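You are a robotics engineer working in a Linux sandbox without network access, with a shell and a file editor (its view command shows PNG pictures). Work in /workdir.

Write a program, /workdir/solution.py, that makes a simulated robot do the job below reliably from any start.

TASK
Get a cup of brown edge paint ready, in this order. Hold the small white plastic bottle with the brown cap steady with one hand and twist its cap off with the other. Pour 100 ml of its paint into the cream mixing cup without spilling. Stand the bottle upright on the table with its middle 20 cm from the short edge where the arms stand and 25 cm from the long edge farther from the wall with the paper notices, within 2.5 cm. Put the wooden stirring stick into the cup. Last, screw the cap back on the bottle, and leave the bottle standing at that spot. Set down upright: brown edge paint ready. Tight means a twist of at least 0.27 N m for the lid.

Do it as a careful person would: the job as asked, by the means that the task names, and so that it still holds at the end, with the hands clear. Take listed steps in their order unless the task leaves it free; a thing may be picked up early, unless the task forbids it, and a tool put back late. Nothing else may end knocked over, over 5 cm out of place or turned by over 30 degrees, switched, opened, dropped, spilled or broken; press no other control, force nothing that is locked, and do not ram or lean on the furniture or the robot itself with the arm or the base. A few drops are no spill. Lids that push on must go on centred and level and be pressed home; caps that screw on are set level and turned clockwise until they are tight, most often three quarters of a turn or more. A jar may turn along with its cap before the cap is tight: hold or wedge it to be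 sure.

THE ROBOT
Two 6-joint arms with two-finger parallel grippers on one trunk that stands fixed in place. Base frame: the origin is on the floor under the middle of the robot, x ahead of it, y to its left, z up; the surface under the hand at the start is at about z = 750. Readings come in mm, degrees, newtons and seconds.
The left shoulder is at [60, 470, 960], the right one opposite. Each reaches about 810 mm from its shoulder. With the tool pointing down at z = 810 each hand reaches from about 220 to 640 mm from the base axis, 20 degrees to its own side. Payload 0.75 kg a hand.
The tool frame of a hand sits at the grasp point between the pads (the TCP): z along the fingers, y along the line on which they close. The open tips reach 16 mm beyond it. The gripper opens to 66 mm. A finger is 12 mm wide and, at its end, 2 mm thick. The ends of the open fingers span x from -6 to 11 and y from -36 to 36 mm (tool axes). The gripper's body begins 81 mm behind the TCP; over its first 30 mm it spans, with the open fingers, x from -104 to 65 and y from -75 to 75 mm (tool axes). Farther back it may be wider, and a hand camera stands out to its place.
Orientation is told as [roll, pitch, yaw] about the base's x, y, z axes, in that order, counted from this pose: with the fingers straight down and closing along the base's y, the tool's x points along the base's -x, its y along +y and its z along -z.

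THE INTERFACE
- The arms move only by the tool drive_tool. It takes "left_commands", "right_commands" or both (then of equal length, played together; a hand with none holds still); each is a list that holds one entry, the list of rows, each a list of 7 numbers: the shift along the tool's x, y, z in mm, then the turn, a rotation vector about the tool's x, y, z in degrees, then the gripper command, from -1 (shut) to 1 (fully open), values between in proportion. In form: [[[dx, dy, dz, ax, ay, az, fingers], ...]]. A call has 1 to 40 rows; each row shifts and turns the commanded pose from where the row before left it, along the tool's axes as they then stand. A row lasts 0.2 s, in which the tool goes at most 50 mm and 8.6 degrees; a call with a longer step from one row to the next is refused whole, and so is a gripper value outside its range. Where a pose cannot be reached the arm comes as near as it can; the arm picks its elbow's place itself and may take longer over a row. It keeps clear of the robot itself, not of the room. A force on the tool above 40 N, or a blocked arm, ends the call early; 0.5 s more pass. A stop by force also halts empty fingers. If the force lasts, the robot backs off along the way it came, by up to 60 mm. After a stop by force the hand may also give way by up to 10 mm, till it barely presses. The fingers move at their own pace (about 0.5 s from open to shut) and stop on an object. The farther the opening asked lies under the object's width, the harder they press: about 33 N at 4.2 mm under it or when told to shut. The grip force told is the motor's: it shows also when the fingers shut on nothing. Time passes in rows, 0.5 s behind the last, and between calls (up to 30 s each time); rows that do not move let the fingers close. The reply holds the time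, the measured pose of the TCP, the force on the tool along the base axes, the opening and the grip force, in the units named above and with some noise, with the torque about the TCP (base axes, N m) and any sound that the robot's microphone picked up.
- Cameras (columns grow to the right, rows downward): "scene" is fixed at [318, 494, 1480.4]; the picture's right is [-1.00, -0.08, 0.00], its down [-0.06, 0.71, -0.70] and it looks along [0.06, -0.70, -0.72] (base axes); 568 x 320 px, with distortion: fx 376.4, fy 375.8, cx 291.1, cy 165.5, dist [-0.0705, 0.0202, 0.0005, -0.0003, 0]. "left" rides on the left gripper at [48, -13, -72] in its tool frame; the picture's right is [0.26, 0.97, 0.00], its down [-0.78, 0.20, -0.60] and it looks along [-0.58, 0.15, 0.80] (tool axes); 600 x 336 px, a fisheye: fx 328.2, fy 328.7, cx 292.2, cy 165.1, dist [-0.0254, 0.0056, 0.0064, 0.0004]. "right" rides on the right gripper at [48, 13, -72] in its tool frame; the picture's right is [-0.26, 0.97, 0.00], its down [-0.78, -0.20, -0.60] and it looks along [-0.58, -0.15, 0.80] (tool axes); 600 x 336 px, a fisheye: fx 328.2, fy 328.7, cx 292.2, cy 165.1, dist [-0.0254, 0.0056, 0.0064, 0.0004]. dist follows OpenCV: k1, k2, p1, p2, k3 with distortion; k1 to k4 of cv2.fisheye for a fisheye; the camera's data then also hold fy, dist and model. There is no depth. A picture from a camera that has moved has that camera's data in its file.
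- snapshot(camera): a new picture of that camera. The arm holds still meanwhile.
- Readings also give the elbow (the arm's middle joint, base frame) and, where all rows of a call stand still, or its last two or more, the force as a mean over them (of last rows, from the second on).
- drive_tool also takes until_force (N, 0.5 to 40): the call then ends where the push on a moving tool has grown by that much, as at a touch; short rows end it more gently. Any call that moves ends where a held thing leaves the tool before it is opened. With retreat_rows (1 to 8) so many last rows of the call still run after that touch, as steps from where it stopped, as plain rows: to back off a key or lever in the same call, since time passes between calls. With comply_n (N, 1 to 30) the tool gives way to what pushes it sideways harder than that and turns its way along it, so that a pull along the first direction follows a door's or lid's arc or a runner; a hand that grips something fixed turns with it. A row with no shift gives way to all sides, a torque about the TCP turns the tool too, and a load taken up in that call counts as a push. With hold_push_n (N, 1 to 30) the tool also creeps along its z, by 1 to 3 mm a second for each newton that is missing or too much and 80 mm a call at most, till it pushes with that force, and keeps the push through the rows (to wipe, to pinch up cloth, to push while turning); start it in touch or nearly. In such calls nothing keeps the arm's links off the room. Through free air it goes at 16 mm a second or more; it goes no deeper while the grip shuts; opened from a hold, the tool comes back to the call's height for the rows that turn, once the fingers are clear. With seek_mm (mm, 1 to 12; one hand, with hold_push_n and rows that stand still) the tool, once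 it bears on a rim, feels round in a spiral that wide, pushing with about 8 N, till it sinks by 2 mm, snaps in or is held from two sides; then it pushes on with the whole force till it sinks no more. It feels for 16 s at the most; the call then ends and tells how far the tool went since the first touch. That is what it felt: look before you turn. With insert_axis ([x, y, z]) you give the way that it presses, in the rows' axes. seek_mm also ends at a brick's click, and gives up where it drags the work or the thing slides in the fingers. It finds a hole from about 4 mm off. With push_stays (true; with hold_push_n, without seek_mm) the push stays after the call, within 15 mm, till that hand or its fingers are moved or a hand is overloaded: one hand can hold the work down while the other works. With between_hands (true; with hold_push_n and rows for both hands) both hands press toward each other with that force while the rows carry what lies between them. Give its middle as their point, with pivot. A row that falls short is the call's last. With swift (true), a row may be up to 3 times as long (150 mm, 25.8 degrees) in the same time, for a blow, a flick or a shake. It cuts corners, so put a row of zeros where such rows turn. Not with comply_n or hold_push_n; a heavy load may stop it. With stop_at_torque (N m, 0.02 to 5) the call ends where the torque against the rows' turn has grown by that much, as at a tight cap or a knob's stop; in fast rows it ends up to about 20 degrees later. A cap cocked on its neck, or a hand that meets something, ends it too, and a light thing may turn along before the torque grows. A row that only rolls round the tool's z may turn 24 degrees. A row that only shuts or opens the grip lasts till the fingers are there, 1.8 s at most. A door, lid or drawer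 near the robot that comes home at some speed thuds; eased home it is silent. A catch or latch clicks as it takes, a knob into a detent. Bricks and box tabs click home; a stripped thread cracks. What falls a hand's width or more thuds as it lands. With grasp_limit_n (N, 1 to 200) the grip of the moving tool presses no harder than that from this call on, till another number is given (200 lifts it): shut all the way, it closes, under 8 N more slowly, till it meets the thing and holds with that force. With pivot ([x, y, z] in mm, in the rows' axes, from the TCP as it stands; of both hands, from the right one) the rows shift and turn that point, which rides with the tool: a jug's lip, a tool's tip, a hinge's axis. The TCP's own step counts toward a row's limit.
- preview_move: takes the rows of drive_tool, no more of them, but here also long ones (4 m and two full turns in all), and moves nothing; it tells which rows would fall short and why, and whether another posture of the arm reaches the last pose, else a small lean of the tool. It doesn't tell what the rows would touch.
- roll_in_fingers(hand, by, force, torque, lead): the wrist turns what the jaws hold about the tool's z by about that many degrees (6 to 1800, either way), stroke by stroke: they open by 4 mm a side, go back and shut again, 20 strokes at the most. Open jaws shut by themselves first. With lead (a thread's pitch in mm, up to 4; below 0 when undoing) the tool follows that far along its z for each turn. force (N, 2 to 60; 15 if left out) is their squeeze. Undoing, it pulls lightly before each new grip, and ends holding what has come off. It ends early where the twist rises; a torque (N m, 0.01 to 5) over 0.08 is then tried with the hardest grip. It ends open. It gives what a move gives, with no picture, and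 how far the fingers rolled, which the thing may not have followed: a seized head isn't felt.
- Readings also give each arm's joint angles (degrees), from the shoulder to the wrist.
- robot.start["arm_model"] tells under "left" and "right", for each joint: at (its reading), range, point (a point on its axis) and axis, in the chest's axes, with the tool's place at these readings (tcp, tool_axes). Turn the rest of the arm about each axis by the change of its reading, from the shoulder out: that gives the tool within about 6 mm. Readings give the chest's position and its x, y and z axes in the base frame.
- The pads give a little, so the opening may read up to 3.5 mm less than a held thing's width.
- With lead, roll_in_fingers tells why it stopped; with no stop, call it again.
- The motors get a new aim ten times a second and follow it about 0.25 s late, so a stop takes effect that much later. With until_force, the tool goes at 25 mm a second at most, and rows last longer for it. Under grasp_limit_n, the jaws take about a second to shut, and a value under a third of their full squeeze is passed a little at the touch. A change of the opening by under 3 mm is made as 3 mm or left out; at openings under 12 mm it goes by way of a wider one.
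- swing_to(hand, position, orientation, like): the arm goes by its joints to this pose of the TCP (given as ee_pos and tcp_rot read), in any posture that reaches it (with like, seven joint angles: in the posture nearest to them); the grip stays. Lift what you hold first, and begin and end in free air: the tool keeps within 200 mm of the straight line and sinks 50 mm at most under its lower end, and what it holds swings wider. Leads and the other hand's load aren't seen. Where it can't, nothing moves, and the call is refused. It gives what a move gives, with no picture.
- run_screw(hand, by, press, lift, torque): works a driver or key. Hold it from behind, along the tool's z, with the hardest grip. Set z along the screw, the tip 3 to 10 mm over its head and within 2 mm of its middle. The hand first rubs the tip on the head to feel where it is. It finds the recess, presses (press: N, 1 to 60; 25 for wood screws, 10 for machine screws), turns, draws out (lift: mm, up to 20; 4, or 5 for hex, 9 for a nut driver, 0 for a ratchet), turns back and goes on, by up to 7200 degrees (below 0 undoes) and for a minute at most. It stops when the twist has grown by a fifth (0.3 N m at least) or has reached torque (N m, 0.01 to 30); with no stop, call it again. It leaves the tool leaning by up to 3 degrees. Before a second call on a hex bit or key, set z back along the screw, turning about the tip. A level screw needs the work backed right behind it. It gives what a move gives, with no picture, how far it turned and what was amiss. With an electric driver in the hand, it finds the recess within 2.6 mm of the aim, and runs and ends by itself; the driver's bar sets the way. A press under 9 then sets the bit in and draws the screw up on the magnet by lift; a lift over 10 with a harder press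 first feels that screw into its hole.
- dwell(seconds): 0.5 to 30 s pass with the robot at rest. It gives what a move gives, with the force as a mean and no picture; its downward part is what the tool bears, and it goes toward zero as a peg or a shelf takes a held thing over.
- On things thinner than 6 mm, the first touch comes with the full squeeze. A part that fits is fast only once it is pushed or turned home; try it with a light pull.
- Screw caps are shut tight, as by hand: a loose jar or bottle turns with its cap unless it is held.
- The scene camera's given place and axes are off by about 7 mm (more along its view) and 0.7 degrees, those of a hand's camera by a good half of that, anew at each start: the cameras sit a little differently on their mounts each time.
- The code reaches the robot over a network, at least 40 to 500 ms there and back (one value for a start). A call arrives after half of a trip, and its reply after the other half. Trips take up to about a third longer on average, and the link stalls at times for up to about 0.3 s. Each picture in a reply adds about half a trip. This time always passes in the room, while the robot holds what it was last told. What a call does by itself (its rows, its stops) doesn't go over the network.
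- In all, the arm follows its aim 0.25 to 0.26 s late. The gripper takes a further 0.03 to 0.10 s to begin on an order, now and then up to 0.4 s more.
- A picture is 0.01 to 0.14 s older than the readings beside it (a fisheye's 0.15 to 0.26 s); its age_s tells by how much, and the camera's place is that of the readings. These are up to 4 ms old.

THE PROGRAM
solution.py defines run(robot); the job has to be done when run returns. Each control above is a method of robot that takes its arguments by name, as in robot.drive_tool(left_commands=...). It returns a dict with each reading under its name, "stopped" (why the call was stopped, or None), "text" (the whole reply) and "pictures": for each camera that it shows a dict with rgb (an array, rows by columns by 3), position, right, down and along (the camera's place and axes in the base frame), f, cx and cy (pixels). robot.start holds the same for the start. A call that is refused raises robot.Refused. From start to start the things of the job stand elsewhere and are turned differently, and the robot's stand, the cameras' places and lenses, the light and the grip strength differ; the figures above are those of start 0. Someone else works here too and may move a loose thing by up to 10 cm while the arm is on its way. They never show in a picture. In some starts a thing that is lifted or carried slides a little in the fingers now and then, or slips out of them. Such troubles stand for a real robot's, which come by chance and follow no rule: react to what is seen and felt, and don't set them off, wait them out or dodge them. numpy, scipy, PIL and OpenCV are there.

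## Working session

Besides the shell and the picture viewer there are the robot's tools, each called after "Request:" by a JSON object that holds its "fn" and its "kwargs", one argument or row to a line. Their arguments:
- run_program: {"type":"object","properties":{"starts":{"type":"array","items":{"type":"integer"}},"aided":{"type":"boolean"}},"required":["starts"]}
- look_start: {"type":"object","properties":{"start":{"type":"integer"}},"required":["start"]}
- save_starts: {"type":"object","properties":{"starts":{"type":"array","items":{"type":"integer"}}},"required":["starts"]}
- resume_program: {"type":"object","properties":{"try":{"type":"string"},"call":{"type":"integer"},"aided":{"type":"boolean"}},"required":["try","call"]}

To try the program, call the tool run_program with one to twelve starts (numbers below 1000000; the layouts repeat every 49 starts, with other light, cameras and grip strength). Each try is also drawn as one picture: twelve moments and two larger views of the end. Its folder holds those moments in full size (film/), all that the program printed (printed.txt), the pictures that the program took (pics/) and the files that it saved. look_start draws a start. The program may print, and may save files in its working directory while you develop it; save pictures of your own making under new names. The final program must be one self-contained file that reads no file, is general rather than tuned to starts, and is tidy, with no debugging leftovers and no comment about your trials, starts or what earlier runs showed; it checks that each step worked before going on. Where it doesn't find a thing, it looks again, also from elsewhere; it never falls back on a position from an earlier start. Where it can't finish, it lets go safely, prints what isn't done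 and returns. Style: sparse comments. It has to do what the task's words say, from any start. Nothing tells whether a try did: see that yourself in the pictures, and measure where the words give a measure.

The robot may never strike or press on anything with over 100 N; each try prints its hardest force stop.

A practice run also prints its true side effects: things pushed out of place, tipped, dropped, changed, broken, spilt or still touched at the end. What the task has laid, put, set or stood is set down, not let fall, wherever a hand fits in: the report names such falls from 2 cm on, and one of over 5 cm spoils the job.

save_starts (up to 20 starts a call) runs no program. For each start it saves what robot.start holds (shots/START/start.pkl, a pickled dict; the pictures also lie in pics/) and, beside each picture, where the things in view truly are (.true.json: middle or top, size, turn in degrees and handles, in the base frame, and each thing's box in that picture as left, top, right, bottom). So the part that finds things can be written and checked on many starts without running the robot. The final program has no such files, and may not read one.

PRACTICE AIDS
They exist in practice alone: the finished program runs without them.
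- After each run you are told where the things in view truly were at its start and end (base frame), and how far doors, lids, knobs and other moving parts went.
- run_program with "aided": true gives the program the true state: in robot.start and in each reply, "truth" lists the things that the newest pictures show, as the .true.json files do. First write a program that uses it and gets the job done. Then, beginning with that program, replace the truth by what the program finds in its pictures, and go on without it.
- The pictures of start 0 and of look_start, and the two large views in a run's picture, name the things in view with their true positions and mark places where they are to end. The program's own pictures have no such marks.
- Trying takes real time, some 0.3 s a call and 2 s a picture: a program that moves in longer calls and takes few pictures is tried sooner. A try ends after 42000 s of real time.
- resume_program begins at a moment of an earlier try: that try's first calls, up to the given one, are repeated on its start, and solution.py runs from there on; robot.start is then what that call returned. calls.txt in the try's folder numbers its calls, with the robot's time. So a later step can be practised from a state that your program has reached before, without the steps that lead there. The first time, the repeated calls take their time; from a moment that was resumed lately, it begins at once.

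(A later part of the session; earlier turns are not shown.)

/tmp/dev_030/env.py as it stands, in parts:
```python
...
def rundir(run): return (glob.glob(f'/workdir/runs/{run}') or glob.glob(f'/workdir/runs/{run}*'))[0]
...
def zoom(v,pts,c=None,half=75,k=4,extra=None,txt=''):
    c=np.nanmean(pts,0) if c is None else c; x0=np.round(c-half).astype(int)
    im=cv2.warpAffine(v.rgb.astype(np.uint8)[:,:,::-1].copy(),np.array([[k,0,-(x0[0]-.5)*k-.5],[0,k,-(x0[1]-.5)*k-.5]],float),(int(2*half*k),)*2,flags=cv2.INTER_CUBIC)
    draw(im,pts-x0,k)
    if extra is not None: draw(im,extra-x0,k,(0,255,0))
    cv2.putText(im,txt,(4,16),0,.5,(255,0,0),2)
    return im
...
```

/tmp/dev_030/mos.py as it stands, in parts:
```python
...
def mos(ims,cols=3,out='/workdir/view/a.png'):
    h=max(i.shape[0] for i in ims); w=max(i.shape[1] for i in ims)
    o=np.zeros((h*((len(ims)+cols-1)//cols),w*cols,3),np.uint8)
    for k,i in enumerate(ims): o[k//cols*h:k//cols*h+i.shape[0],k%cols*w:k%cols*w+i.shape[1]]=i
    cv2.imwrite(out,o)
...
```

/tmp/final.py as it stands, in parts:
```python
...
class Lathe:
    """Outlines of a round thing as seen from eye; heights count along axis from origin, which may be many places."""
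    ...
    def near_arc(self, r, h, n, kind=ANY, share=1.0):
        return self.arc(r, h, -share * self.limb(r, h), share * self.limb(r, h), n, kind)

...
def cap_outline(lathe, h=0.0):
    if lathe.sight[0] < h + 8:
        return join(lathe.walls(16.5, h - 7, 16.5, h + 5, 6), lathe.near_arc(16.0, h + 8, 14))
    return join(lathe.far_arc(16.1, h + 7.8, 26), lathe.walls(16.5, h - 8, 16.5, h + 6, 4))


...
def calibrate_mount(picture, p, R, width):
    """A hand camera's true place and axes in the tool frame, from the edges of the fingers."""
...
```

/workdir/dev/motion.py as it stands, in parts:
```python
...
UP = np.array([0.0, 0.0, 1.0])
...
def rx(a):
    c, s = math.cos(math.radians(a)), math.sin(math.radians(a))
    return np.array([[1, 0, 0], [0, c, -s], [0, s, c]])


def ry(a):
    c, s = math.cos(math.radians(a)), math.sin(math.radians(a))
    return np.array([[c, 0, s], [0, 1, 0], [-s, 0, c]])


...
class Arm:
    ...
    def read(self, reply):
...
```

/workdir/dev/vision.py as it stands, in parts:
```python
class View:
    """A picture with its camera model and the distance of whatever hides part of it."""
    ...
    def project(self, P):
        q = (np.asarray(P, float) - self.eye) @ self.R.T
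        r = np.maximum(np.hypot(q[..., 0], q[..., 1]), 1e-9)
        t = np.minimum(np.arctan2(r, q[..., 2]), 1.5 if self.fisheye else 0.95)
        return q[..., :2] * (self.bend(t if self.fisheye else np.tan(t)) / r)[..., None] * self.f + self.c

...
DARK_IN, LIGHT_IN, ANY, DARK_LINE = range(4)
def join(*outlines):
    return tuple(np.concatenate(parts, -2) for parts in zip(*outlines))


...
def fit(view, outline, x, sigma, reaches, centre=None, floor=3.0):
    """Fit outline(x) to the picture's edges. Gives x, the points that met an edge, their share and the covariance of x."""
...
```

View /workdir/runs/035_start19601/film.png

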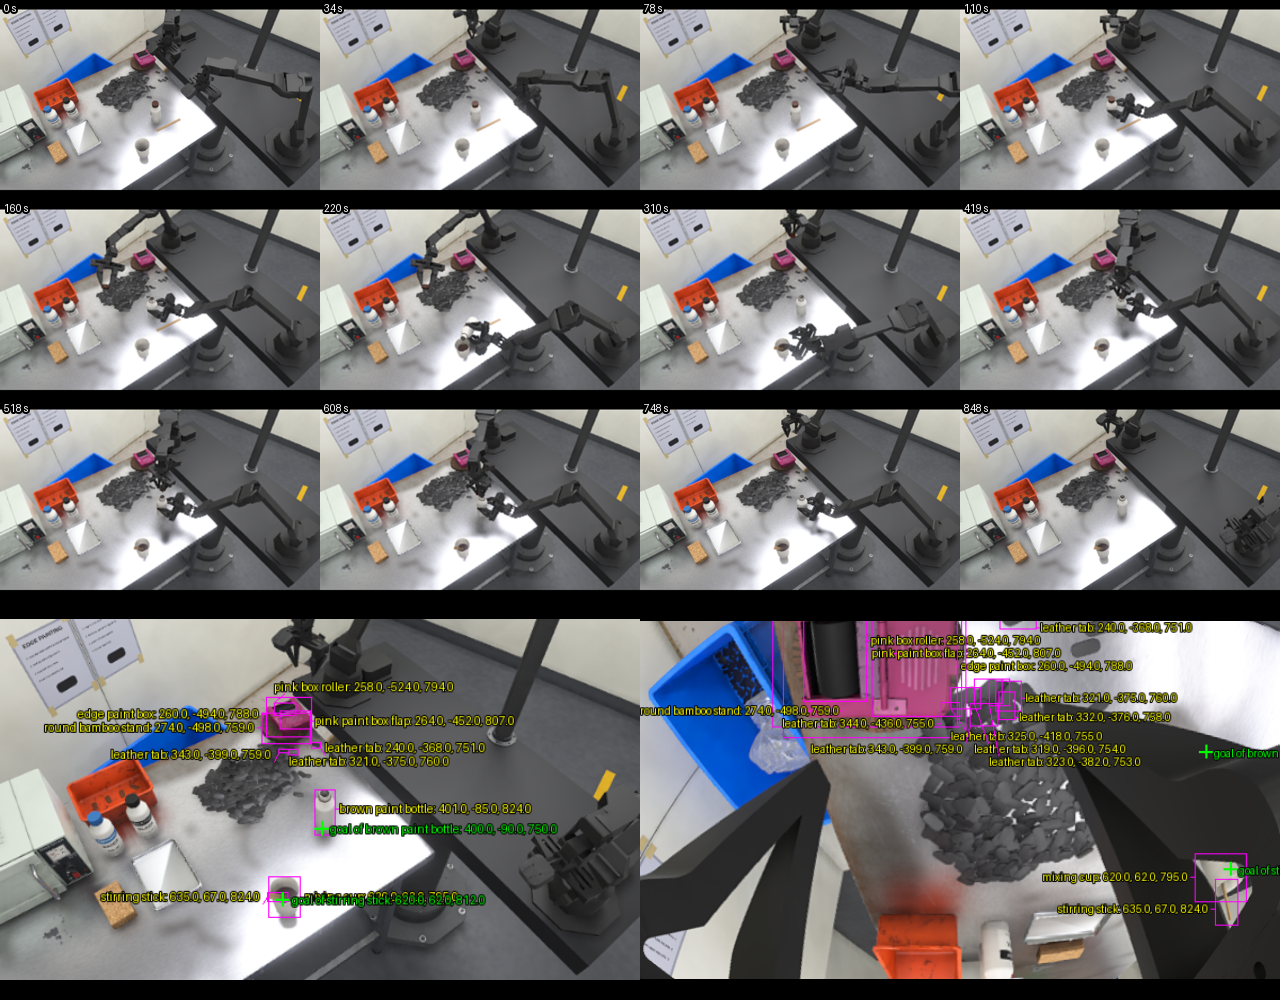

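```bash
cd /workdir; cp solution.py /workdir/dev/final_035.py.txt; ls runs/035_start19601; ls runs/035_start19601/pics | grep png | tr '\n' ' '; awk '{printf "%s:%s%s ", $1,$2,substr($4,1,1)}' runs/035_start19601/calls.txt | cut -c1900-; cat dev/q9.py
```

```text
calls.txt
film
film.png
pics
printed.txt
solution.py
000_left.png 000_right.png 000_scene.png 001_scene.png 002_scene.png 006_left.png 008_left.png 011_left.png 014_left.png 016_left.png 019_left.png 023_right.png 025_right.png 028_right.png 033_right.png 039_scene.png 040_scene.png 046_left.png 047_scene.png 054_left.png 063_left.png 070_left.png 082_right.png 090_right.png 095_right.png 101_right.png 110_right.png 111_scene.png 117_right.png 119_left.png 121_left.png 126_right.png 128_left.png 137_right.png 139_left.png 146_right.png 149_right.png 151_right.png 153_right.png 155_right.png 157_right.png 159_right.png 161_right.png 164_right.png 166_right.png 168_right.png 170_right.png 172_right.png 174_right.png 176_right.png 178_right.png 180_right.png 182_right.png 185_right.png 187_right.png 189_right.png 191_right.png 193_right.png 195_right.png 197_right.png 201_right.png 202_right.png 203_right.png 205_left.png 210_scene.png 212_left.png 222_left.png 226_scene.png 229_left.png 235_left.png 247_scene.png 249_scene.png 263_left.png 268_left.png 269_scene.png 275_left.png 280_left.png 293_right.png 294_right.png 298_right.png 310_right.png 311_right.png 315_right.png 331_right.png 332_right.png 340_right.png 358_right.png 359_right.png 362_right.png 380_right.png 381_right.png 386_right.png 417_right.png 418_right.png 424_right.png 443_right.png 444_right.png 448_right.png 471_right.png 472_right.png 476_right.png 502_right.png 503_right.png 506_right.png 531_right.png 532_right.png 534_right.png 560_right.png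 561_right.png 569_scene.png 571_right.png 573_right.png 577_right.png 579_right.png 581_right.png 591_left.png 597_scene.png 599_right.png 601_right.png 603_right.png 605_right.png 607_right.png d 189:246.7d 190:247.5d 191:248.3d 192:249.3d 193:252.0d 194:252.1s 195:256.6d 196:258.2s 197:261.6d 198:261.7s 199:263.0d 200:267.3d 201:267.4s 202:270.1d 203:270.9d 204:271.9d 205:272.9d 206:273.7d 207:273.8s 208:275.6d 209:276.4d 210:277.2d 211:278.0d 212:279.8d 213:281.1d 214:281.9d 215:282.7d 216:283.7d 217:286.5d 218:286.6s 219:293.1d 220:293.2s 221:295.0d 222:295.9d 223:296.7d 224:297.5d 225:298.3d 226:302.1d 227:302.9d 228:304.3d 229:305.8d 230:308.0d 231:310.0d 232:311.0d 233:311.1s 234:312.2d 235:314.9d 236:316.5s 237:321.1d 238:321.2s 239:321.5s 240:323.7d 241:324.5d 242:325.3d 243:326.1d 244:326.9d 245:327.0s 246:328.8d 247:329.6d 248:330.4d 249:331.2d 250:331.3s 251:333.1d 252:333.9d 253:334.7d 254:335.5d 255:336.3d 256:337.1d 257:338.0d 258:338.8d 259:339.6d 260:341.1d 261:346.8d 262:346.9s 263:347.1s 264:349.5d 265:350.3d 266:351.1d 267:351.2s 268:353.1d 269:355.4d 270:357.0d 271:358.6d 272:360.1d 273:362.7d 274:364.5d 275:365.3d 276:368.0d 277:368.8d 278:368.9s 279:369.1s 280:371.3d 281:372.1d 282:372.9d 283:373.0s 284:375.0d 285:375.8d 286:376.6d 287:377.4d 288:378.2d 289:380.4d 290:382.1d 291:383.7d 292:385.1d 293:387.7d 294:389.5d 295:390.4d 296:393.0d 297:393.9d 298:394.0s 299:394.2s 300:396.4d 301:397.3d 302:398.1d 303:398.9d 304:399.8d 305:400.6d 306:400.7s 307:402.5d 308:403.3d 309:404.1d 310:404.9d 311:405.8d 312:406.6d 313:407.5d 314:409.7d 315:411.3d 316:412.9d 317:414.3d 318:416.9d 319:418.8d 320:419.6d 321:422.2d 322:423.1d 323:423.2s 324:423.4s 325:425.6d 326:426.4d 327:426.5s 328:428.4d 329:430.7d 330:432.3d 331:433.9d 332:435.3d 333:437.9d 334:439.7d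 335:443.1d 336:446.1d 337:450.0d 338:450.8d 339:452.4d 340:454.0d 341:454.8d 342:457.6d 343:459.5d 344:459.6s 345:459.8s 346:462.1d 347:462.9d 348:463.7d 349:464.6d 350:464.6s 351:466.6d 352:467.4d 353:468.2d 354:469.1d 355:469.9d 356:470.7d 357:471.5d 358:472.3d 359:474.5d 360:476.1d 361:477.7d 362:479.1d 363:481.8d 364:483.6d 365:488.2d 366:491.2d 367:495.0d 368:495.8d 369:497.4d 370:499.0d 371:499.9d 372:502.5d 373:503.3d 374:504.1d 375:507.3d 376:511.9d 377:517.6d 378:517.7s 379:517.9s 380:520.1d 381:520.9d 382:521.7d 383:522.5d 384:523.3d 385:523.4s 386:525.4d 387:526.2d 388:528.4d 389:530.0d 390:531.6d 391:533.0d 392:535.7d 393:537.5d 394:541.3d 395:544.3d 396:548.1d 397:548.9d 398:550.5d 399:552.1d 400:553.0d 401:555.6d 402:557.3d 403:557.5s 404:557.6s 405:559.8d 406:560.6d 407:561.4d 408:561.5s 409:563.5d 410:564.3d 411:565.1d 412:565.9d 413:566.7d 414:567.5d 415:569.7d 416:571.4d 417:573.0d 418:574.4d 419:577.0d 420:578.8d 421:582.6d 422:585.6d 423:589.4d 424:590.5d 425:592.2d 426:593.8d 427:594.6d 428:597.2d 429:598.9d 430:599.0s 431:599.1s 432:601.3d 433:602.1d 434:602.9d 435:603.0s 436:604.8d 437:605.6d 438:606.6d 439:607.5d 440:608.4d 441:609.2d 442:610.1d 443:610.9d 444:613.1d 445:614.7d 446:616.3d 447:617.7d 448:620.3d 449:622.2d 450:625.6d 451:628.2d 452:632.0d 453:632.8d 454:634.4d 455:636.0d 456:636.9d 457:639.5d 458:641.4d 459:641.5s 460:641.6s 461:644.0d 462:644.8d 463:644.9s 464:646.7d 465:647.5d 466:648.3d 467:649.1d 468:650.0d 469:650.9d 470:651.7d 471:652.6d 472:654.8d 473:656.4d 474:658.0d 475:659.5d 476:662.1d 477:663.9d 478:667.3d 479:669.9d 480:673.7d 481:674.5d 482:676.1d 483:677.8d 484:678.8d 485:681.4d 486:683.2d 487:683.4s 488:683.5s 489:685.9d 490:686.0s 491:688.0d 492:688.8d 493:689.6d 494:690.4d 495:691.2d 496:693.4d 497:695.0d 498:696.7d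 499:698.1d 500:700.7d 501:702.5d 502:706.7d 503:709.3d 504:713.1d 505:714.0d 506:715.6d 507:717.2d 508:718.0d 509:720.6d 510:721.4d 511:722.2d 512:725.2d 513:729.4d 514:735.1d 515:735.2s 516:735.4s 517:737.6d 518:738.4d 519:739.2d 520:740.2d 521:742.4d 522:745.9d 523:748.1d 524:748.2s 525:754.9d 526:755.0s 527:760.2d 528:760.3s 529:764.7d 530:766.3s 531:774.9d 532:775.0s 533:779.7d 534:779.8s 535:784.1d 536:784.2s 537:788.1d 538:789.7s 539:794.1d 540:795.5d 541:796.3d 542:797.1d 543:798.3d 544:800.9d 545:801.0s 546:805.7d 547:807.3s 548:810.7d 549:811.5d 550:812.4d 551:812.5s 552:816.9d 553:817.0s 554:822.2d 555:822.3s 556:826.0d 557:826.1s 558:830.3d 559:830.4s 560:836.9d 561:837.0s 562:841.3d 563:842.1d 564:842.9d 565:843.8d 566:844.6d 567:845.4d 568:846.2d 569:847.0d 570:847.8d 
PARTS=['motion']; exec(open('/workdir/dev/env.py').read())
log=loadlog(sys.argv[1]); ims=[]
for i in map(int,sys.argv[2:]):
    while not log[i][2]['pictures']: i+=1
    im=list(log[i][2]['pictures'].values())[0]['rgb'][:,:,::-1].copy(); cv2.putText(im,str(i),(4,16),0,.5,(255,0,0),2); ims.append(cv2.resize(im,(600,336)))
mos(ims,3)
```

```bash
cd /workdir; cat > dev/pm.py <<'E'
import sys,glob,cv2,numpy as np
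d=glob.glob('/workdir/runs/*'+sys.argv[1])[-1]; ims=[]
for i in sys.argv[2:]:
    f=glob.glob(f'{d}/pics/{int(i):03d}_*.png')[-1]; im=cv2.resize(cv2.imread(f),(600,336)); cv2.putText(im,str(i),(4,16),0,.5,(255,0,0),2); ims.append(im)
while len(ims)%3: ims.append(ims[0]*0)
cv2.imwrite('/workdir/view/a.png',np.vstack([np.hstack(ims[i:i+3]) for i in range(0,len(ims),3)]))
E
python dev/pm.py 035_start19601 101 110 117 293 294 298 310 315 340 381 418 560; cat runs/035_start19601/pics/293_right.json; cat dev/env.py
```

```text
{"position": [454.3, -96.3, 1043.8], "right": [-0.152, -0.9882, 0.0174], "down": [-0.7882, 0.1318, 0.6011], "along": [-0.5963, 0.0776, -0.7989], "f": 328.2, "cx": 292.2, "cy": 165.1, "fy": 328.7, "dist": [-0.0254, 0.0056, 0.0064, 0.0004], "model": "fisheye", "age_s": 0.175}import sys; sys.path.insert(0,'/workdir/dev')
exec(''.join(open(f'/workdir/dev/{n}.py').read() for n in PARTS))
import pickle,glob,os
from lib import start,draw,truth
from mos import mos
np.set_printoptions(precision=2,suppress=True,linewidth=200)
def note(*a): pass
def pose(o,n):
    r=o[n+'_tcp_rot']; return np.array(o[n+'_ee_pos']),rz(r[2])@ry(r[1])@rx(r[0])@DOWN
def rundir(run): return (glob.glob(f'/workdir/runs/{run}') or glob.glob(f'/workdir/runs/{run}*'))[0]
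def loadlog(run):
    d=rundir(run); log=pickle.load(open(d+'/log.pkl','rb'))
    if isinstance(log,list): return dict(enumerate(log))
    for c in('scene','left','right'):
        fs=sorted(glob.glob(f'{d}/pics/*_{c}.png'),key=lambda f:int(os.path.basename(f).split('_')[0]))
        ps=[o['pictures'][c] for i,(n,k,o) in sorted(log.items()) if c in o['pictures']]
        for p,f in zip(ps[::-1],fs[::-1]): p['rgb']=cv2.imread(f)[:,:,::-1]
    return log
def views(run,first=None):
    log=loadlog(run); st=(loadlog(first) if first else log)[0][2]
    cal={n:calibrate_mount(st['pictures'][n],*pose(st,n),st[n+'_grip_width'])[:2] for n in('left','right')}; cal['scene']=((0,0,0),(0,0,0))
    out={}; last=st
    for i,(n,k,o) in sorted(log.items()):
        if 'left_ee_pos' in o: last=o
        for c in o['pictures'] if n=='snapshot' else ['scene'] if i==0 and not first else []:
            v=View(o['pictures'][c],*cal[c]); v.i=i; v.cam=c; v.last=last; v.truth={t['name']:t for t in o.get('truth',[])}; out[i]=v
            if c!='scene':
                v.p,v.H=pose(last,c); v.w=last[c+'_grip_width']
                for sg in(1,-1): v.hide_hull(((FINGER+[0,v.w/2,0])*[1,sg,1])@v.H.T+v.p)
    return out
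def zoom(v,pts,c=None,half=75,k=4,extra=None,txt=''):
    c=np.nanmean(pts,0) if c is None else c; x0=np.round(c-half).astype(int)
    im=cv2.warpAffine(v.rgb.astype(np.uint8)[:,:,::-1].copy(),np.array([[k,0,-(x0[0]-.5)*k-.5],[0,k,-(x0[1]-.5)*k-.5]],float),(int(2*half*k),)*2,flags=cv2.INTER_CUBIC)
    draw(im,pts-x0,k)
    if extra is not None: draw(im,extra-x0,k,(0,255,0))
    cv2.putText(im,txt,(4,16),0,.5,(255,0,0),2)
    return im
def full(v,red=None,green=None,k=1,txt=''):
    im=cv2.resize(v.rgb.astype(np.uint8)[:,:,::-1].copy(),None,fx=k,fy=k,interpolation=cv2.INTER_CUBIC)
    if red is not None and len(red): draw(im,v.project(red),k)
    if green is not None and len(green): draw(im,v.project(green),k,(0,255,0))
    cv2.putText(im,f'{v.i} {txt}',(4,16),0,.5,(255,0,0),2)
    return im
```

View /workdir/view/a.png

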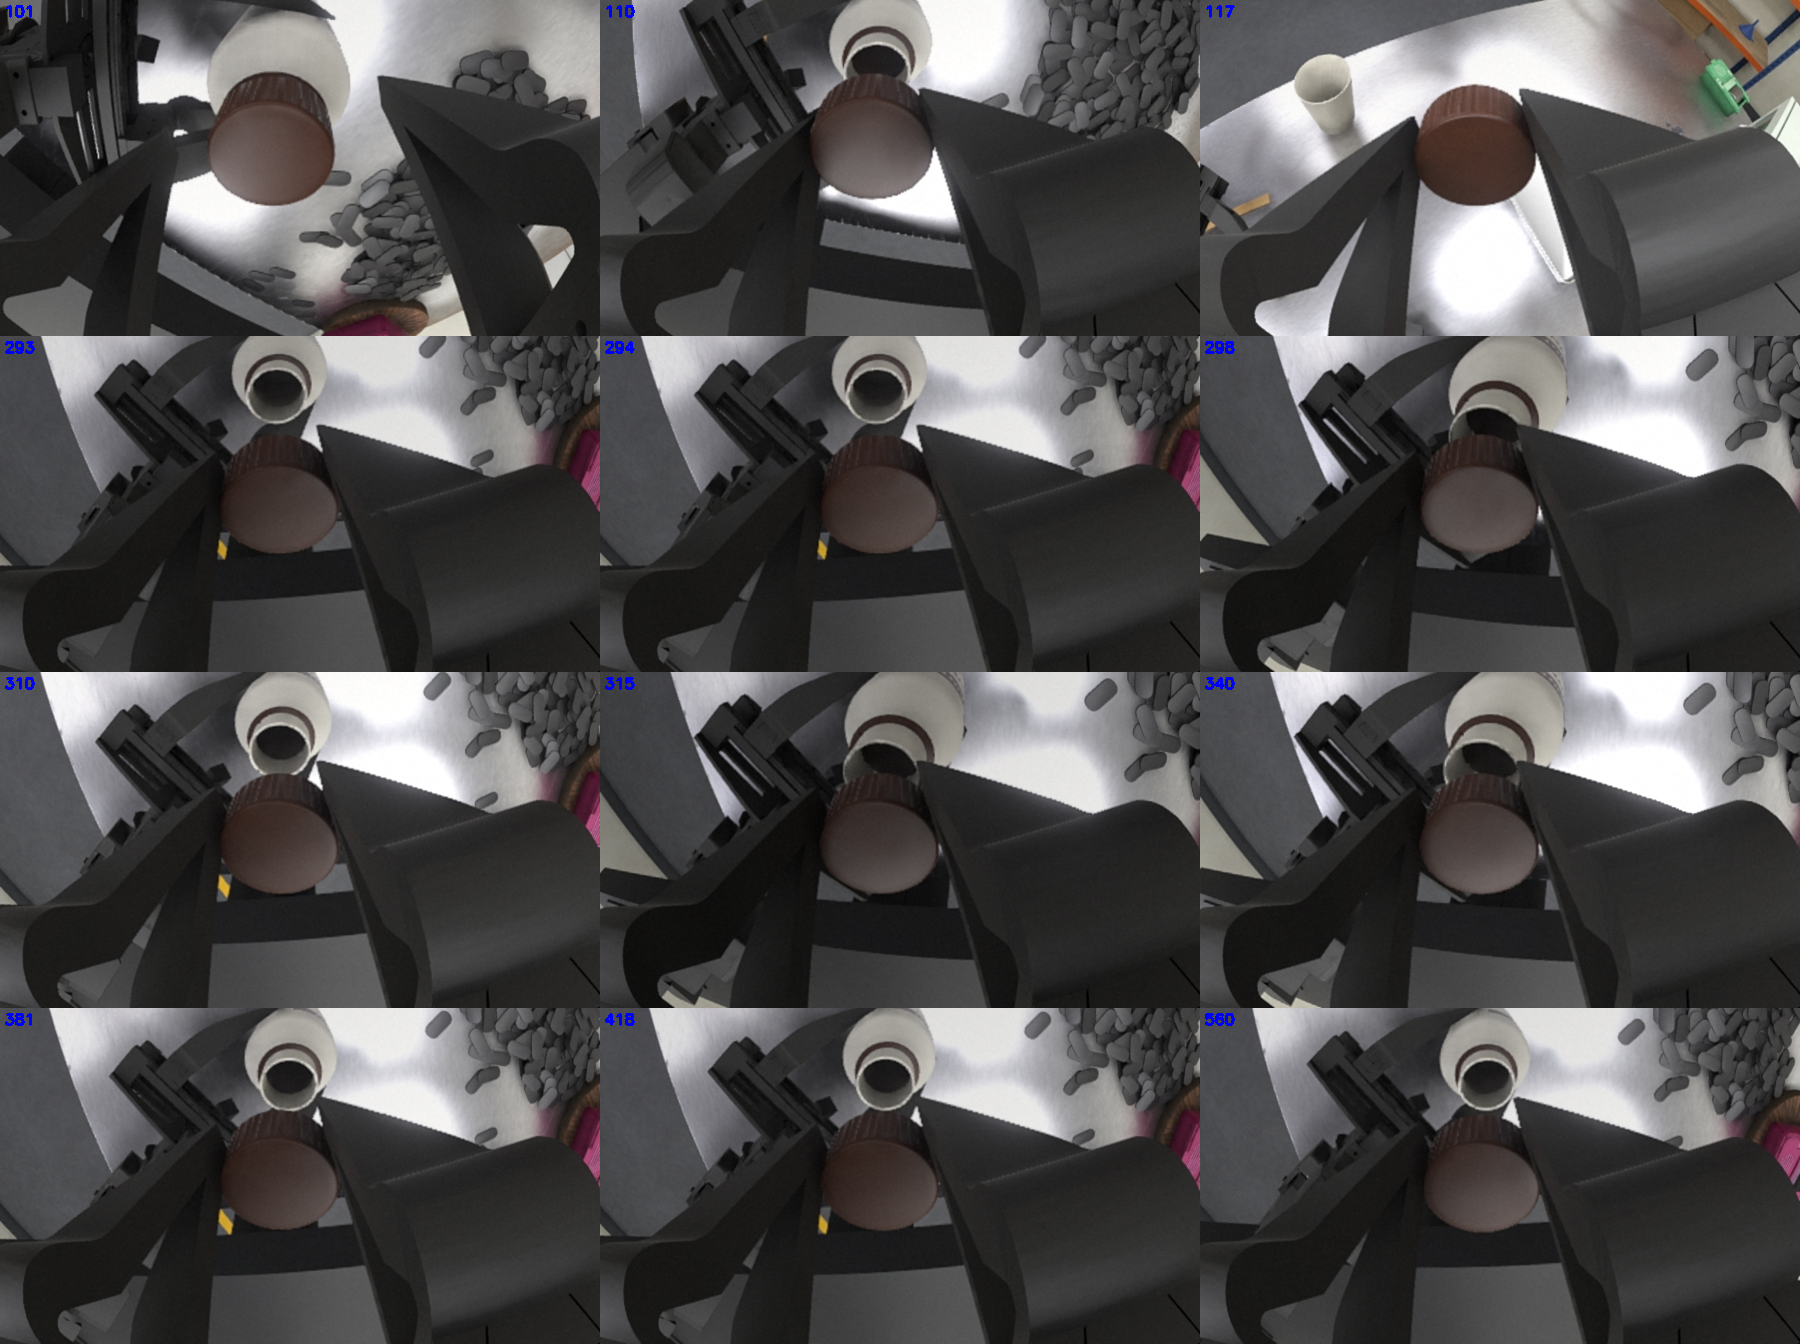

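```bash
cd /workdir; cat > dev/q14.py <<'E'
PARTS=['motion','body','vision','shapes']; exec(open('/workdir/dev/env.py').read())
import json
def pic(d,i):
    f=glob.glob(f'{d}/pics/{int(i):03d}_right.png')[-1]; p=json.load(open(f[:-3]+'json')); p['rgb']=cv2.imread(f)[:,:,::-1]; return p
M=np.array([[-0.26,0.97,0],[-0.78,-0.20,-0.60],[-0.58,-0.15,0.80]]); u,_,vt=np.linalg.svd(M); M=u@vt
def mount(d):
    p=pic(d,0); v=View(p,None); R=(M.T@v.R).T; P=v.eye-R@[48,13,-72]
    return calibrate_mount(p,P,R,66.1)
def own(d,i,cam):
    v=View(pic(d,i),'right'); v.eye,v.R=cam; v.i=i; return v
if __name__=='__main__':
  d=rundir(sys.argv[1]); cam=mount(d); ims=[]
  for i in sys.argv[2:]:
    v=own(d,i,cam)
    def outline(x):
        lathe=Lathe(x[:3],ry(x[3])@rx(x[4])@-UP,v.eye)
        return join(cap_outline(lathe),lathe.near_arc(16.4,-8,26,DARK_IN,0.8),lathe.near_arc(16.1,7.8,20,ANY,0.8))
    fits=[fit(v,outline,[a,0,b,t,0],[6,2,6,10,2],(8,5,3,2)) for a in(0,-4,-8) for b in (3,7,11) for t in(-10,0,10)]
    f=max(fits,key=lambda f:f.share); print(i,f.x,round(f.share,2),np.sqrt(np.diag(f.spread)))
    ims.append(zoom(v,v.project(outline(f.x)[0]),half=75,k=3,txt=str(i)))
  mos(ims,4)
E
python dev/q14.py 035_start19601 110 117 146 180 203 293 310 331 380 417 502 560
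```

```text
110 [ 0.3   0.15  9.    0.77 -1.14] 0.72 [0.21 0.14 0.37 0.62 0.8 ]
117 [-3.36  0.29  9.18  5.92  0.93] 0.89 [0.2  0.12 0.34 0.51 0.88]
146 [-3.39  0.28  9.23  5.84  0.81] 0.88 [0.2  0.12 0.34 0.51 0.86]
180 [-3.35  0.31  9.18  5.89  0.84] 0.86 [0.2  0.12 0.34 0.5  0.88]
203 [-3.42  0.26  9.29  5.86  0.91] 0.88 [0.2  0.12 0.33 0.5  0.9 ]
293 [-7.47 -0.03  8.56  3.03 -0.31] 0.8 [0.25 0.15 0.37 0.6  0.83]
310 [-8.08  0.2   7.84 -1.23 -1.93] 0.86 [0.23 0.15 0.36 0.59 0.86]
331 [-8.03  0.17  7.65 -1.24 -1.81] 0.76 [0.25 0.15 0.38 0.65 0.88]
380 [-8.31  0.13  8.02 -0.31 -1.83] 0.84 [0.25 0.16 0.38 0.66 0.9 ]
417 [-8.82  0.23  7.99 -0.62 -3.1 ] 0.82 [0.25 0.15 0.36 0.6  0.78]
502 [-9.63  0.09  8.58  0.21 -1.66] 0.81 [0.28 0.16 0.41 0.62 0.85]
560 [-10.17   0.01   8.59  -0.2   -0.34] 0.7 [0.35 0.17 0.44 0.78 0.94]
```

View /workdir/view/a.png

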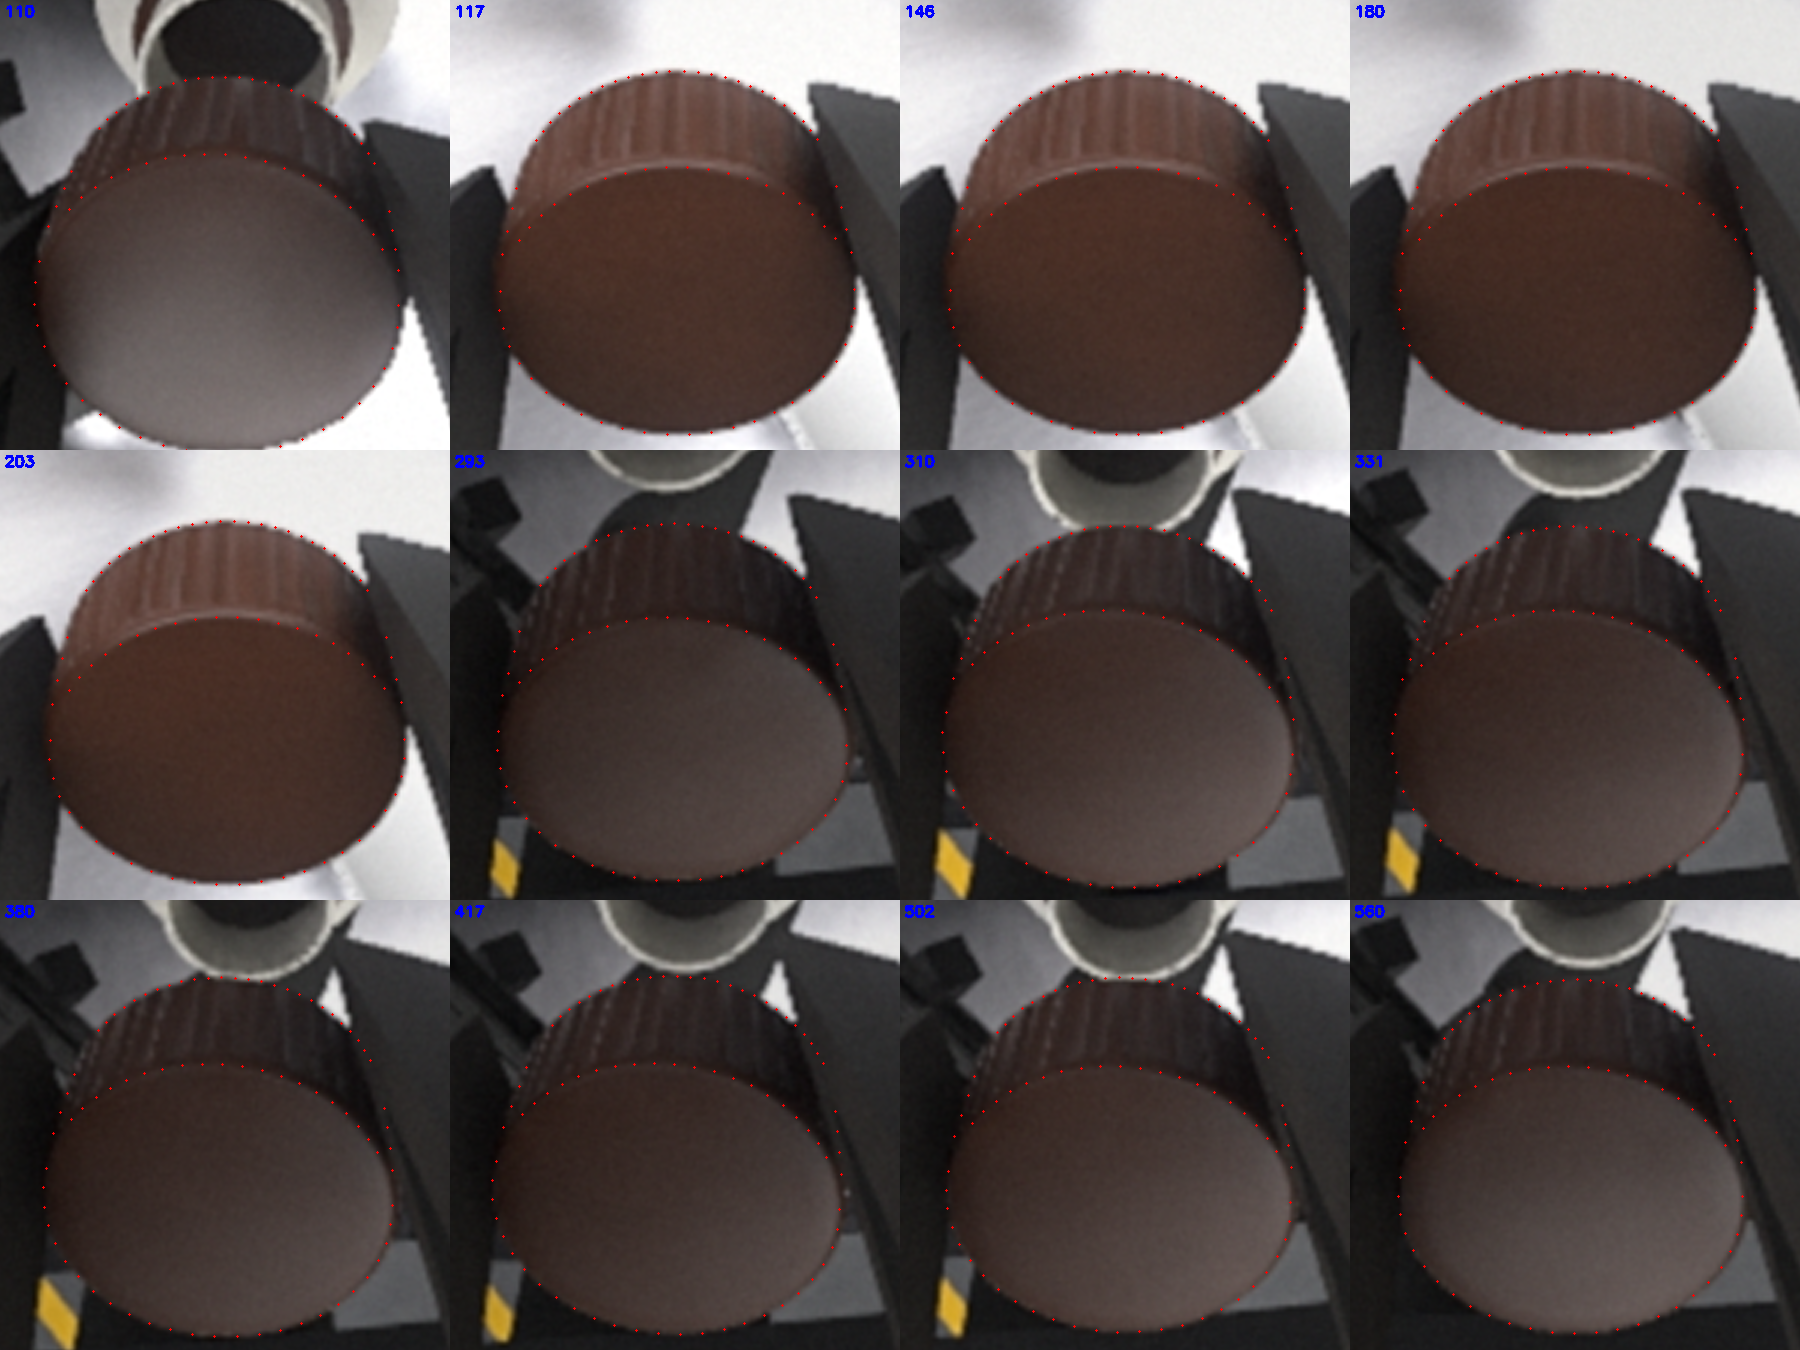

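```bash
cd /workdir; cat dev/jumps.py; grep -h "cap in hand" runs/0[23]*/notes.txt | cut -c1-120 | awk '{print}' | tail -70; for p in 02 03; do python dev/jumps.py $p 2>&1 | tail -30; done
```

```text
PARTS=['motion']; exec(open('/workdir/dev/env.py').read())
NAMES={'brown paint bottle':'bottle','lid':'lid','mixing cup':'cup','stirring stick':'stick'}
class Rb: pass
for d in sorted(glob.glob(f'/workdir/runs/{sys.argv[1]}*')):
    log=pickle.load(open(d+'/log.pkl','rb')); last={}; o0=log[0][2]; out=[]
    marks=pickle.load(open(d+'/marks.pkl','rb'))
    try: st=pickle.loads(list(marks.values())[-1])[1]
    except Exception as e:
        import re
        class U(pickle.Unpickler):
            def find_class(s,m,n): return (lambda *a:None) if 'run_path' in m else super().find_class(m,n)
        import io; st=U(io.BytesIO(list(marks.values())[-1])).load()[1]
    r=Rb(); r.start=o0; arms={h:Arm(r,h) for h in('left','right')}
    for a,s in zip(arms.values(),st): a.offset=s['offset']
    for i,(n,k,o) in sorted(log.items()):
        if 'left_ee_pos' in o:
            o0=o
            for a in arms.values(): a.read(o)
        if not o['pictures']: continue
        for t in o.get('truth',[]):
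            nm=NAMES.get(t['name'])
            if not nm: continue
            c=np.array(t['centre']); h=dict(lid='right',cup=None).get(nm,'left')
            holder=h if h and o0[h+'_gripper_force']>10 and o0[h+'_grip_width']>5 and norm(c-arms[h].p)<(75 if nm=='stick' else 35) else None
            rel=(c-arms[h].p)@arms[h].R if holder else c
            if nm in last:
                h0,r0,i0=last[nm]
                if h0==holder and norm(rel-r0)>(5 if holder else 6) and not(nm=='lid' and holder!='right'): out.append(f'{nm}@{i0}-{i} {holder or ""}{(rel-r0).round()}')
            last[nm]=holder,rel,i
    print(os.path.basename(d),'; '.join(out)[:600])
#235 368s cap in hand [-3.88  0.01  8.58  0.57  3.45] 0.59 [0.48 0.09 7.43]
#246 345s cap in hand [ 0.61  0.29  7.74 -0.12  0.21] 0.55 [0.23 0.08 8.08]
#223 395s cap in hand [ 0.33  0.23  5.6  -0.28  0.13] 0.82 [-0.11  0.21  6.52]
#289 478s cap in hand [-0.05  0.39  7.31 -0.94  0.8 ] 0.71 [ 0.45 -0.74  6.85]
#211 298s cap in hand [-0.12  0.3   6.04 -0.    0.38] 0.83 [-0.12 -0.01  6.4 ]
#249 349s cap in hand [-3.15  0.15  9.8  -0.78 -0.96] 0.73 [-2.36 -0.68  8.04]
#246 346s cap in hand [0.75 0.05 5.88 0.32 0.23] 0.64 [0.61 0.24 6.49]
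#244 338s cap in hand [-0.61  0.32  9.05 -0.96  1.28] 0.86 [-0.44 -0.02  8.62]
#226 326s cap in hand [-0.64  0.21  6.44 -0.6   1.23] 0.83 [-0.76 -0.37  6.71]
#289 478s cap in hand [ 0.06  0.4   7.19 -0.95  0.2 ] 0.71 [ 0.45 -0.74  6.85]
#289 478s cap in hand [-0.09  0.4   7.3  -0.62  0.89] 0.73 [ 0.45 -0.74  6.85]
#289 478s cap in hand [-0.8   0.41  9.5  -1.12  0.81] 0.72 [ 0.45 -0.74  6.85]
#297 487s cap in hand [-0.65  0.51  9.42 -0.76  1.06] 0.55 [-0.8   0.41  9.5 ]
#313 512s cap in hand [-0.8   0.36  9.34 -0.55  0.26] 0.56 [-0.65  0.51  9.42]
#331 540s cap in hand [-0.72  0.36  8.65  0.03 -0.52] 0.62 [-0.8   0.36  9.34]
#346 564s cap in hand [-0.99  0.32  9.18 -0.14  0.64] 0.54 [-0.72  0.36  8.65]
#362 590s cap in hand [-0.85  0.42  9.07  0.27  0.07] 0.54 [-0.99  0.32  9.18]
#382 619s cap in hand [-0.87  0.45  9.02  0.63  0.29] 0.53 [-0.85  0.42  9.07]
#402 649s cap in hand [-0.9   0.33  8.9   0.41 -0.57] 0.59 [-0.87  0.45  9.02]
#422 678s cap in hand [-0.84  0.32  8.9  -0.49 -0.2 ] 0.58 [-0.9   0.33  8.9 ]
#442 707s cap in hand [-1.    0.33  9.26 -0.25  0.89] 0.6 [-0.84  0.32  8.9 ]
#461 734s cap in hand [-0.89  0.31  9.01 -0.38  0.31] 0.58 [-1.    0.33  9.26]
#479 761s cap in hand [-1.29  0.17  9.2  -0.77  0.15] 0.6 [-0.89  0.31  9.01]
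#497 787s cap in hand [-0.92  0.3   8.94 -0.56 -0.27] 0.6 [-1.29  0.17  9.2 ]
#513 812s cap in hand [-0.88  0.33  9.11 -1.09  0.03] 0.69 [-0.92  0.3   8.94]
#533 840s cap in hand [-1.03  0.28  9.3  -0.84  0.85] 0.54 [-0.88  0.33  9.11]
#226 326s cap in hand [-0.67  0.2   6.52 -0.74  1.33] 0.83 [-0.76 -0.37  6.71]
#234 334s cap in hand [-0.69  0.29  6.84 -0.85 -0.59] 0.56 [-0.67  0.2   6.52]
#223 395s cap in hand [0.32 0.23 5.58 0.07 0.19] 0.84 [-0.11  0.21  6.52]
#233 407s cap in hand [ 0.32  0.26  5.7   0.01 -0.1 ] 0.54 [0.32 0.23 5.58]
#252 437s cap in hand [ 0.41  0.24  5.94 -0.07 -0.41] 0.62 [0.32 0.26 5.7 ]
#273 469s cap in hand [ 0.38  0.18  6.21  0.66 -0.49] 0.51 [0.41 0.24 5.94]
#294 501s cap in hand [ 0.23  0.23  6.6   0.74 -0.61] 0.59 [0.38 0.18 6.21]
#313 531s cap in hand [ 0.2   0.27  6.68  0.91 -0.76] 0.51 [0.23 0.23 6.6 ]
#338 568s cap in hand [ 0.13  0.18  6.55  0.44 -0.15] 0.53 [0.2  0.27 6.68]
#363 604s cap in hand [ 3.61  0.69  3.83  2.   -0.55] 0.37 [0.13 0.18 6.55]
#384 637s cap in hand [ 0.12  0.25  6.88  1.13 -0.16] 0.55 [0.13 0.18 6.55]
#405 668s cap in hand [0.26 0.06 6.46 0.15 0.72] 0.4 [0.12 0.25 6.88]
#429 704s cap in hand [ 0.09  0.23  6.89  0.53 -0.71] 0.59 [0.12 0.25 6.88]
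#454 740s cap in hand [ 0.14  0.29  6.81  0.88 -0.65] 0.48 [0.09 0.23 6.89]
#479 778s cap in hand [0.07 0.18 7.14 0.11 0.17] 0.65 [0.14 0.29 6.81]
#504 814s cap in hand [ 1.72  0.46  5.71  1.37 -0.73] 0.42 [0.07 0.18 7.14]
#529 851s cap in hand [ 0.11  0.3   7.27  0.17 -0.83] 0.55 [0.07 0.18 7.14]
#266 349s cap in hand [-0.59  0.22  6.17 -0.49  1.18] 0.81 [-0.55  0.    7.25]
#352 572s cap in hand [-0.88 -0.16  7.55  0.92 -0.73] 0.76 [-1.09 -0.58  8.52]
#292 387s cap in hand [-0.1   0.23  9.71 -1.46  2.24] 0.76 [0.69 0.49 6.58]
#241 367s cap in hand [-0.3   0.52  5.92 -1.41  1.24] 0.8 [-0.53  0.16  7.02]
#261 418s cap in hand [-1.9   0.42 10.2  -1.39  1.18] 0.81 [-0.04  0.14  5.85]
#250 371s cap in hand [-3.1   0.37  5.72 -0.94 -0.69] 0.81 [-1.48  0.25  5.95]
#228 360s cap in hand [ 0.68  0.12  9.51  1.37 -1.51] 0.68 [ 0.09 -0.06  7.56]
#275 384s cap in hand [ 0.89  0.17  7.15 -0.45  1.21] 0.72 [ 0.35 -0.18  8.01]
#246 377s cap in hand [-2.2   0.26  8.84 -0.35  2.13] 0.88 [-1.68 -0.95  6.45]
#269 341s cap in hand [-2.02  0.28  9.02 -0.39  1.45] 0.83 [0.33 0.38 6.94]
#283 528s cap in hand [-0.67  0.15  7.08  1.62  0.22] 0.82 [ 0.31 -0.03  7.49]
#264 362s cap in hand [-2.41  0.2   8.23 -1.09  1.55] 0.78 [-1.25 -0.66  7.93]
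#311 551s cap in hand [ 0.67 -0.11  9.23  0.74 -0.76] 0.77 [0.28 0.22 6.65]
#350 437s cap in hand [-2.43 -0.05  9.43  0.85  1.14] 0.77 [-0.76 -0.14  5.97]
#329 441s cap in hand [-1.41  0.18  8.2   1.01 -0.06] 0.78 [0.07 0.05 7.62]
#253 362s cap in hand [-0.24  0.24  6.09 -0.85  1.12] 0.84 [0.4  0.28 6.55]
#379 596s cap in hand [-0.63  0.33  6.46 -1.13  0.23] 0.77 [0. 0. 9.]
#339 395s cap in hand [ 0.63  0.2   7.76 -0.33 -0.34] 0.42 [-0.02 -0.67  7.85]
#343 399s cap in hand [-0.03  0.22  8.72 -0.47  1.2 ] 0.84 [-0.    0.11  6.74]
#252 320s cap in hand [ 0.31  0.33  7.46 -0.99  0.6 ] 0.86 [-0.45 -0.26  9.2 ]
#270 428s cap in hand [ 0.62  0.18  8.51  0.14 -0.1 ] 0.69 [0.12 0.13 6.9 ]
#266 331s cap in hand [-1.43 -0.03  5.42 -0.29  0.38] 0.79 [-1.51 -0.52  5.44]
#239 370s cap in hand [ 0.97  0.24  9.82 -0.86  0.93] 0.66 [ 0.17 -0.27  6.11]
#295 357s cap in hand [-3.12 -0.11  8.84  0.29  1.65] 0.74 [-1.05 -0.38  6.24]
#238 314s cap in hand [ 0.75 -0.    5.86  1.04 -0.17] 0.81 [0.09 0.03 7.04]
#257 360s cap in hand [ 0.03  0.23  6.28 -0.42  0.57] 0.68 [-0.31  0.13  7.14]
#241 353s cap in hand [-0.45  0.39  9.26 -0.29  0.82] 0.7 [0.43 0.15 7.36]
Traceback (most recent call last):
  File "/workdir/dev/jumps.py", line 14, in <module>
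    for a,s in zip(arms.values(),st): a.offset=s['offset']
                                               ~^^^^^^^^^^
KeyError: 'offset'
030_start10036 stick@173-180 [ 30. -53.   0.]
030_start1041 cup@40-45 [39. 19.  0.]; lid@106-110 right[-5. -4. -3.]; bottle@110-112 left[ 6. -2.  4.]; lid@170-173 right[ 3. -3.  7.]
030_start2042 cup@98-103 [36. 20.  0.]; bottle@123-126 [-37.  48.  14.]; bottle@126-132 [  1.  -2. -14.]; lid@192-195 right[-12.   1.  -1.]; bottle@197-200 left[-5. -2. -1.]; bottle@266-269 left[7. 6. 1.]; bottle@269-273 left[-2. -5.  5.]; stick@305-307 left[ 9. -2.  3.]; lid@349-352 right[13. -4. -0.]; lid@366-374 right[-11.   6.  -0.]
030_start3058 bottle@54-61 [-109.   -8.   15.]; bottle@61-67 [  3.  -2. -15.]; lid@204-207 right[ 3. -8.  5.]; stick@246-248 left[-0.  4.  7.]; lid@287-292 right[-0.  9.  5.]; lid@313-321 right[-4. -5. -1.]
030_start4007 bottle@170-173 left[4. 4. 0.]; stick@207-209 left[ 4. -6.  6.]; lid@262-270 right[-6.  4.  0.]
030_start5019 lid@172-175 right[-3. -8.  0.]; stick@189-204 [-9. 38.  0.]; stick@227-229 left[ 4. -3.  4.]; lid@259-261 right[3. 5. 3.]; lid@279-292 right[-7.  3. -0.]
030_start6073 lid@96-100 right[-5. -1.  1.]; bottle@165-168 left[5. 3. 0.]; lid@165-168 right[ 1. -7.  3.]; stick@199-201 left[9. 1. 5.]; lid@246-250 right[ 7.  6. -2.]; lid@264-272 right[-12.  -3.   0.]
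030_start7011 cup@37-42 [40. 20.  0.]; cup@42-47 [-9.  8. -3.]; lid@160-163 right[-1. -4.  4.]; lid@225-228 right[-0.  7.  3.]; lid@248-262 right[-1. -6.  1.]
030_start8029 lid@104-108 right[2. 4. 4.]; stick@227-229 left[ 2. -5. -4.]; lid@273-275 right[-1. -6. -2.]; lid@294-302 right[1. 7. 1.]
030_start9056 bottle@127-129 left[-7. -2. -1.]; bottle@164-168 left[3. 4. 1.]; stick@194-196 left[ 5. -3. -2.]
Traceback (most recent call last):
  File "/workdir/dev/jumps.py", line 5, in <module>
    log=pickle.load(open(d+'/log.pkl','rb')); last={}; o0=log[0][2]; out=[]
                    ~~~~^^^^^^^^^^^^^^^^^^^
FileNotFoundError: [Errno 2] No such file or directory: '/workdir/runs/031_start7/log.pkl'
```

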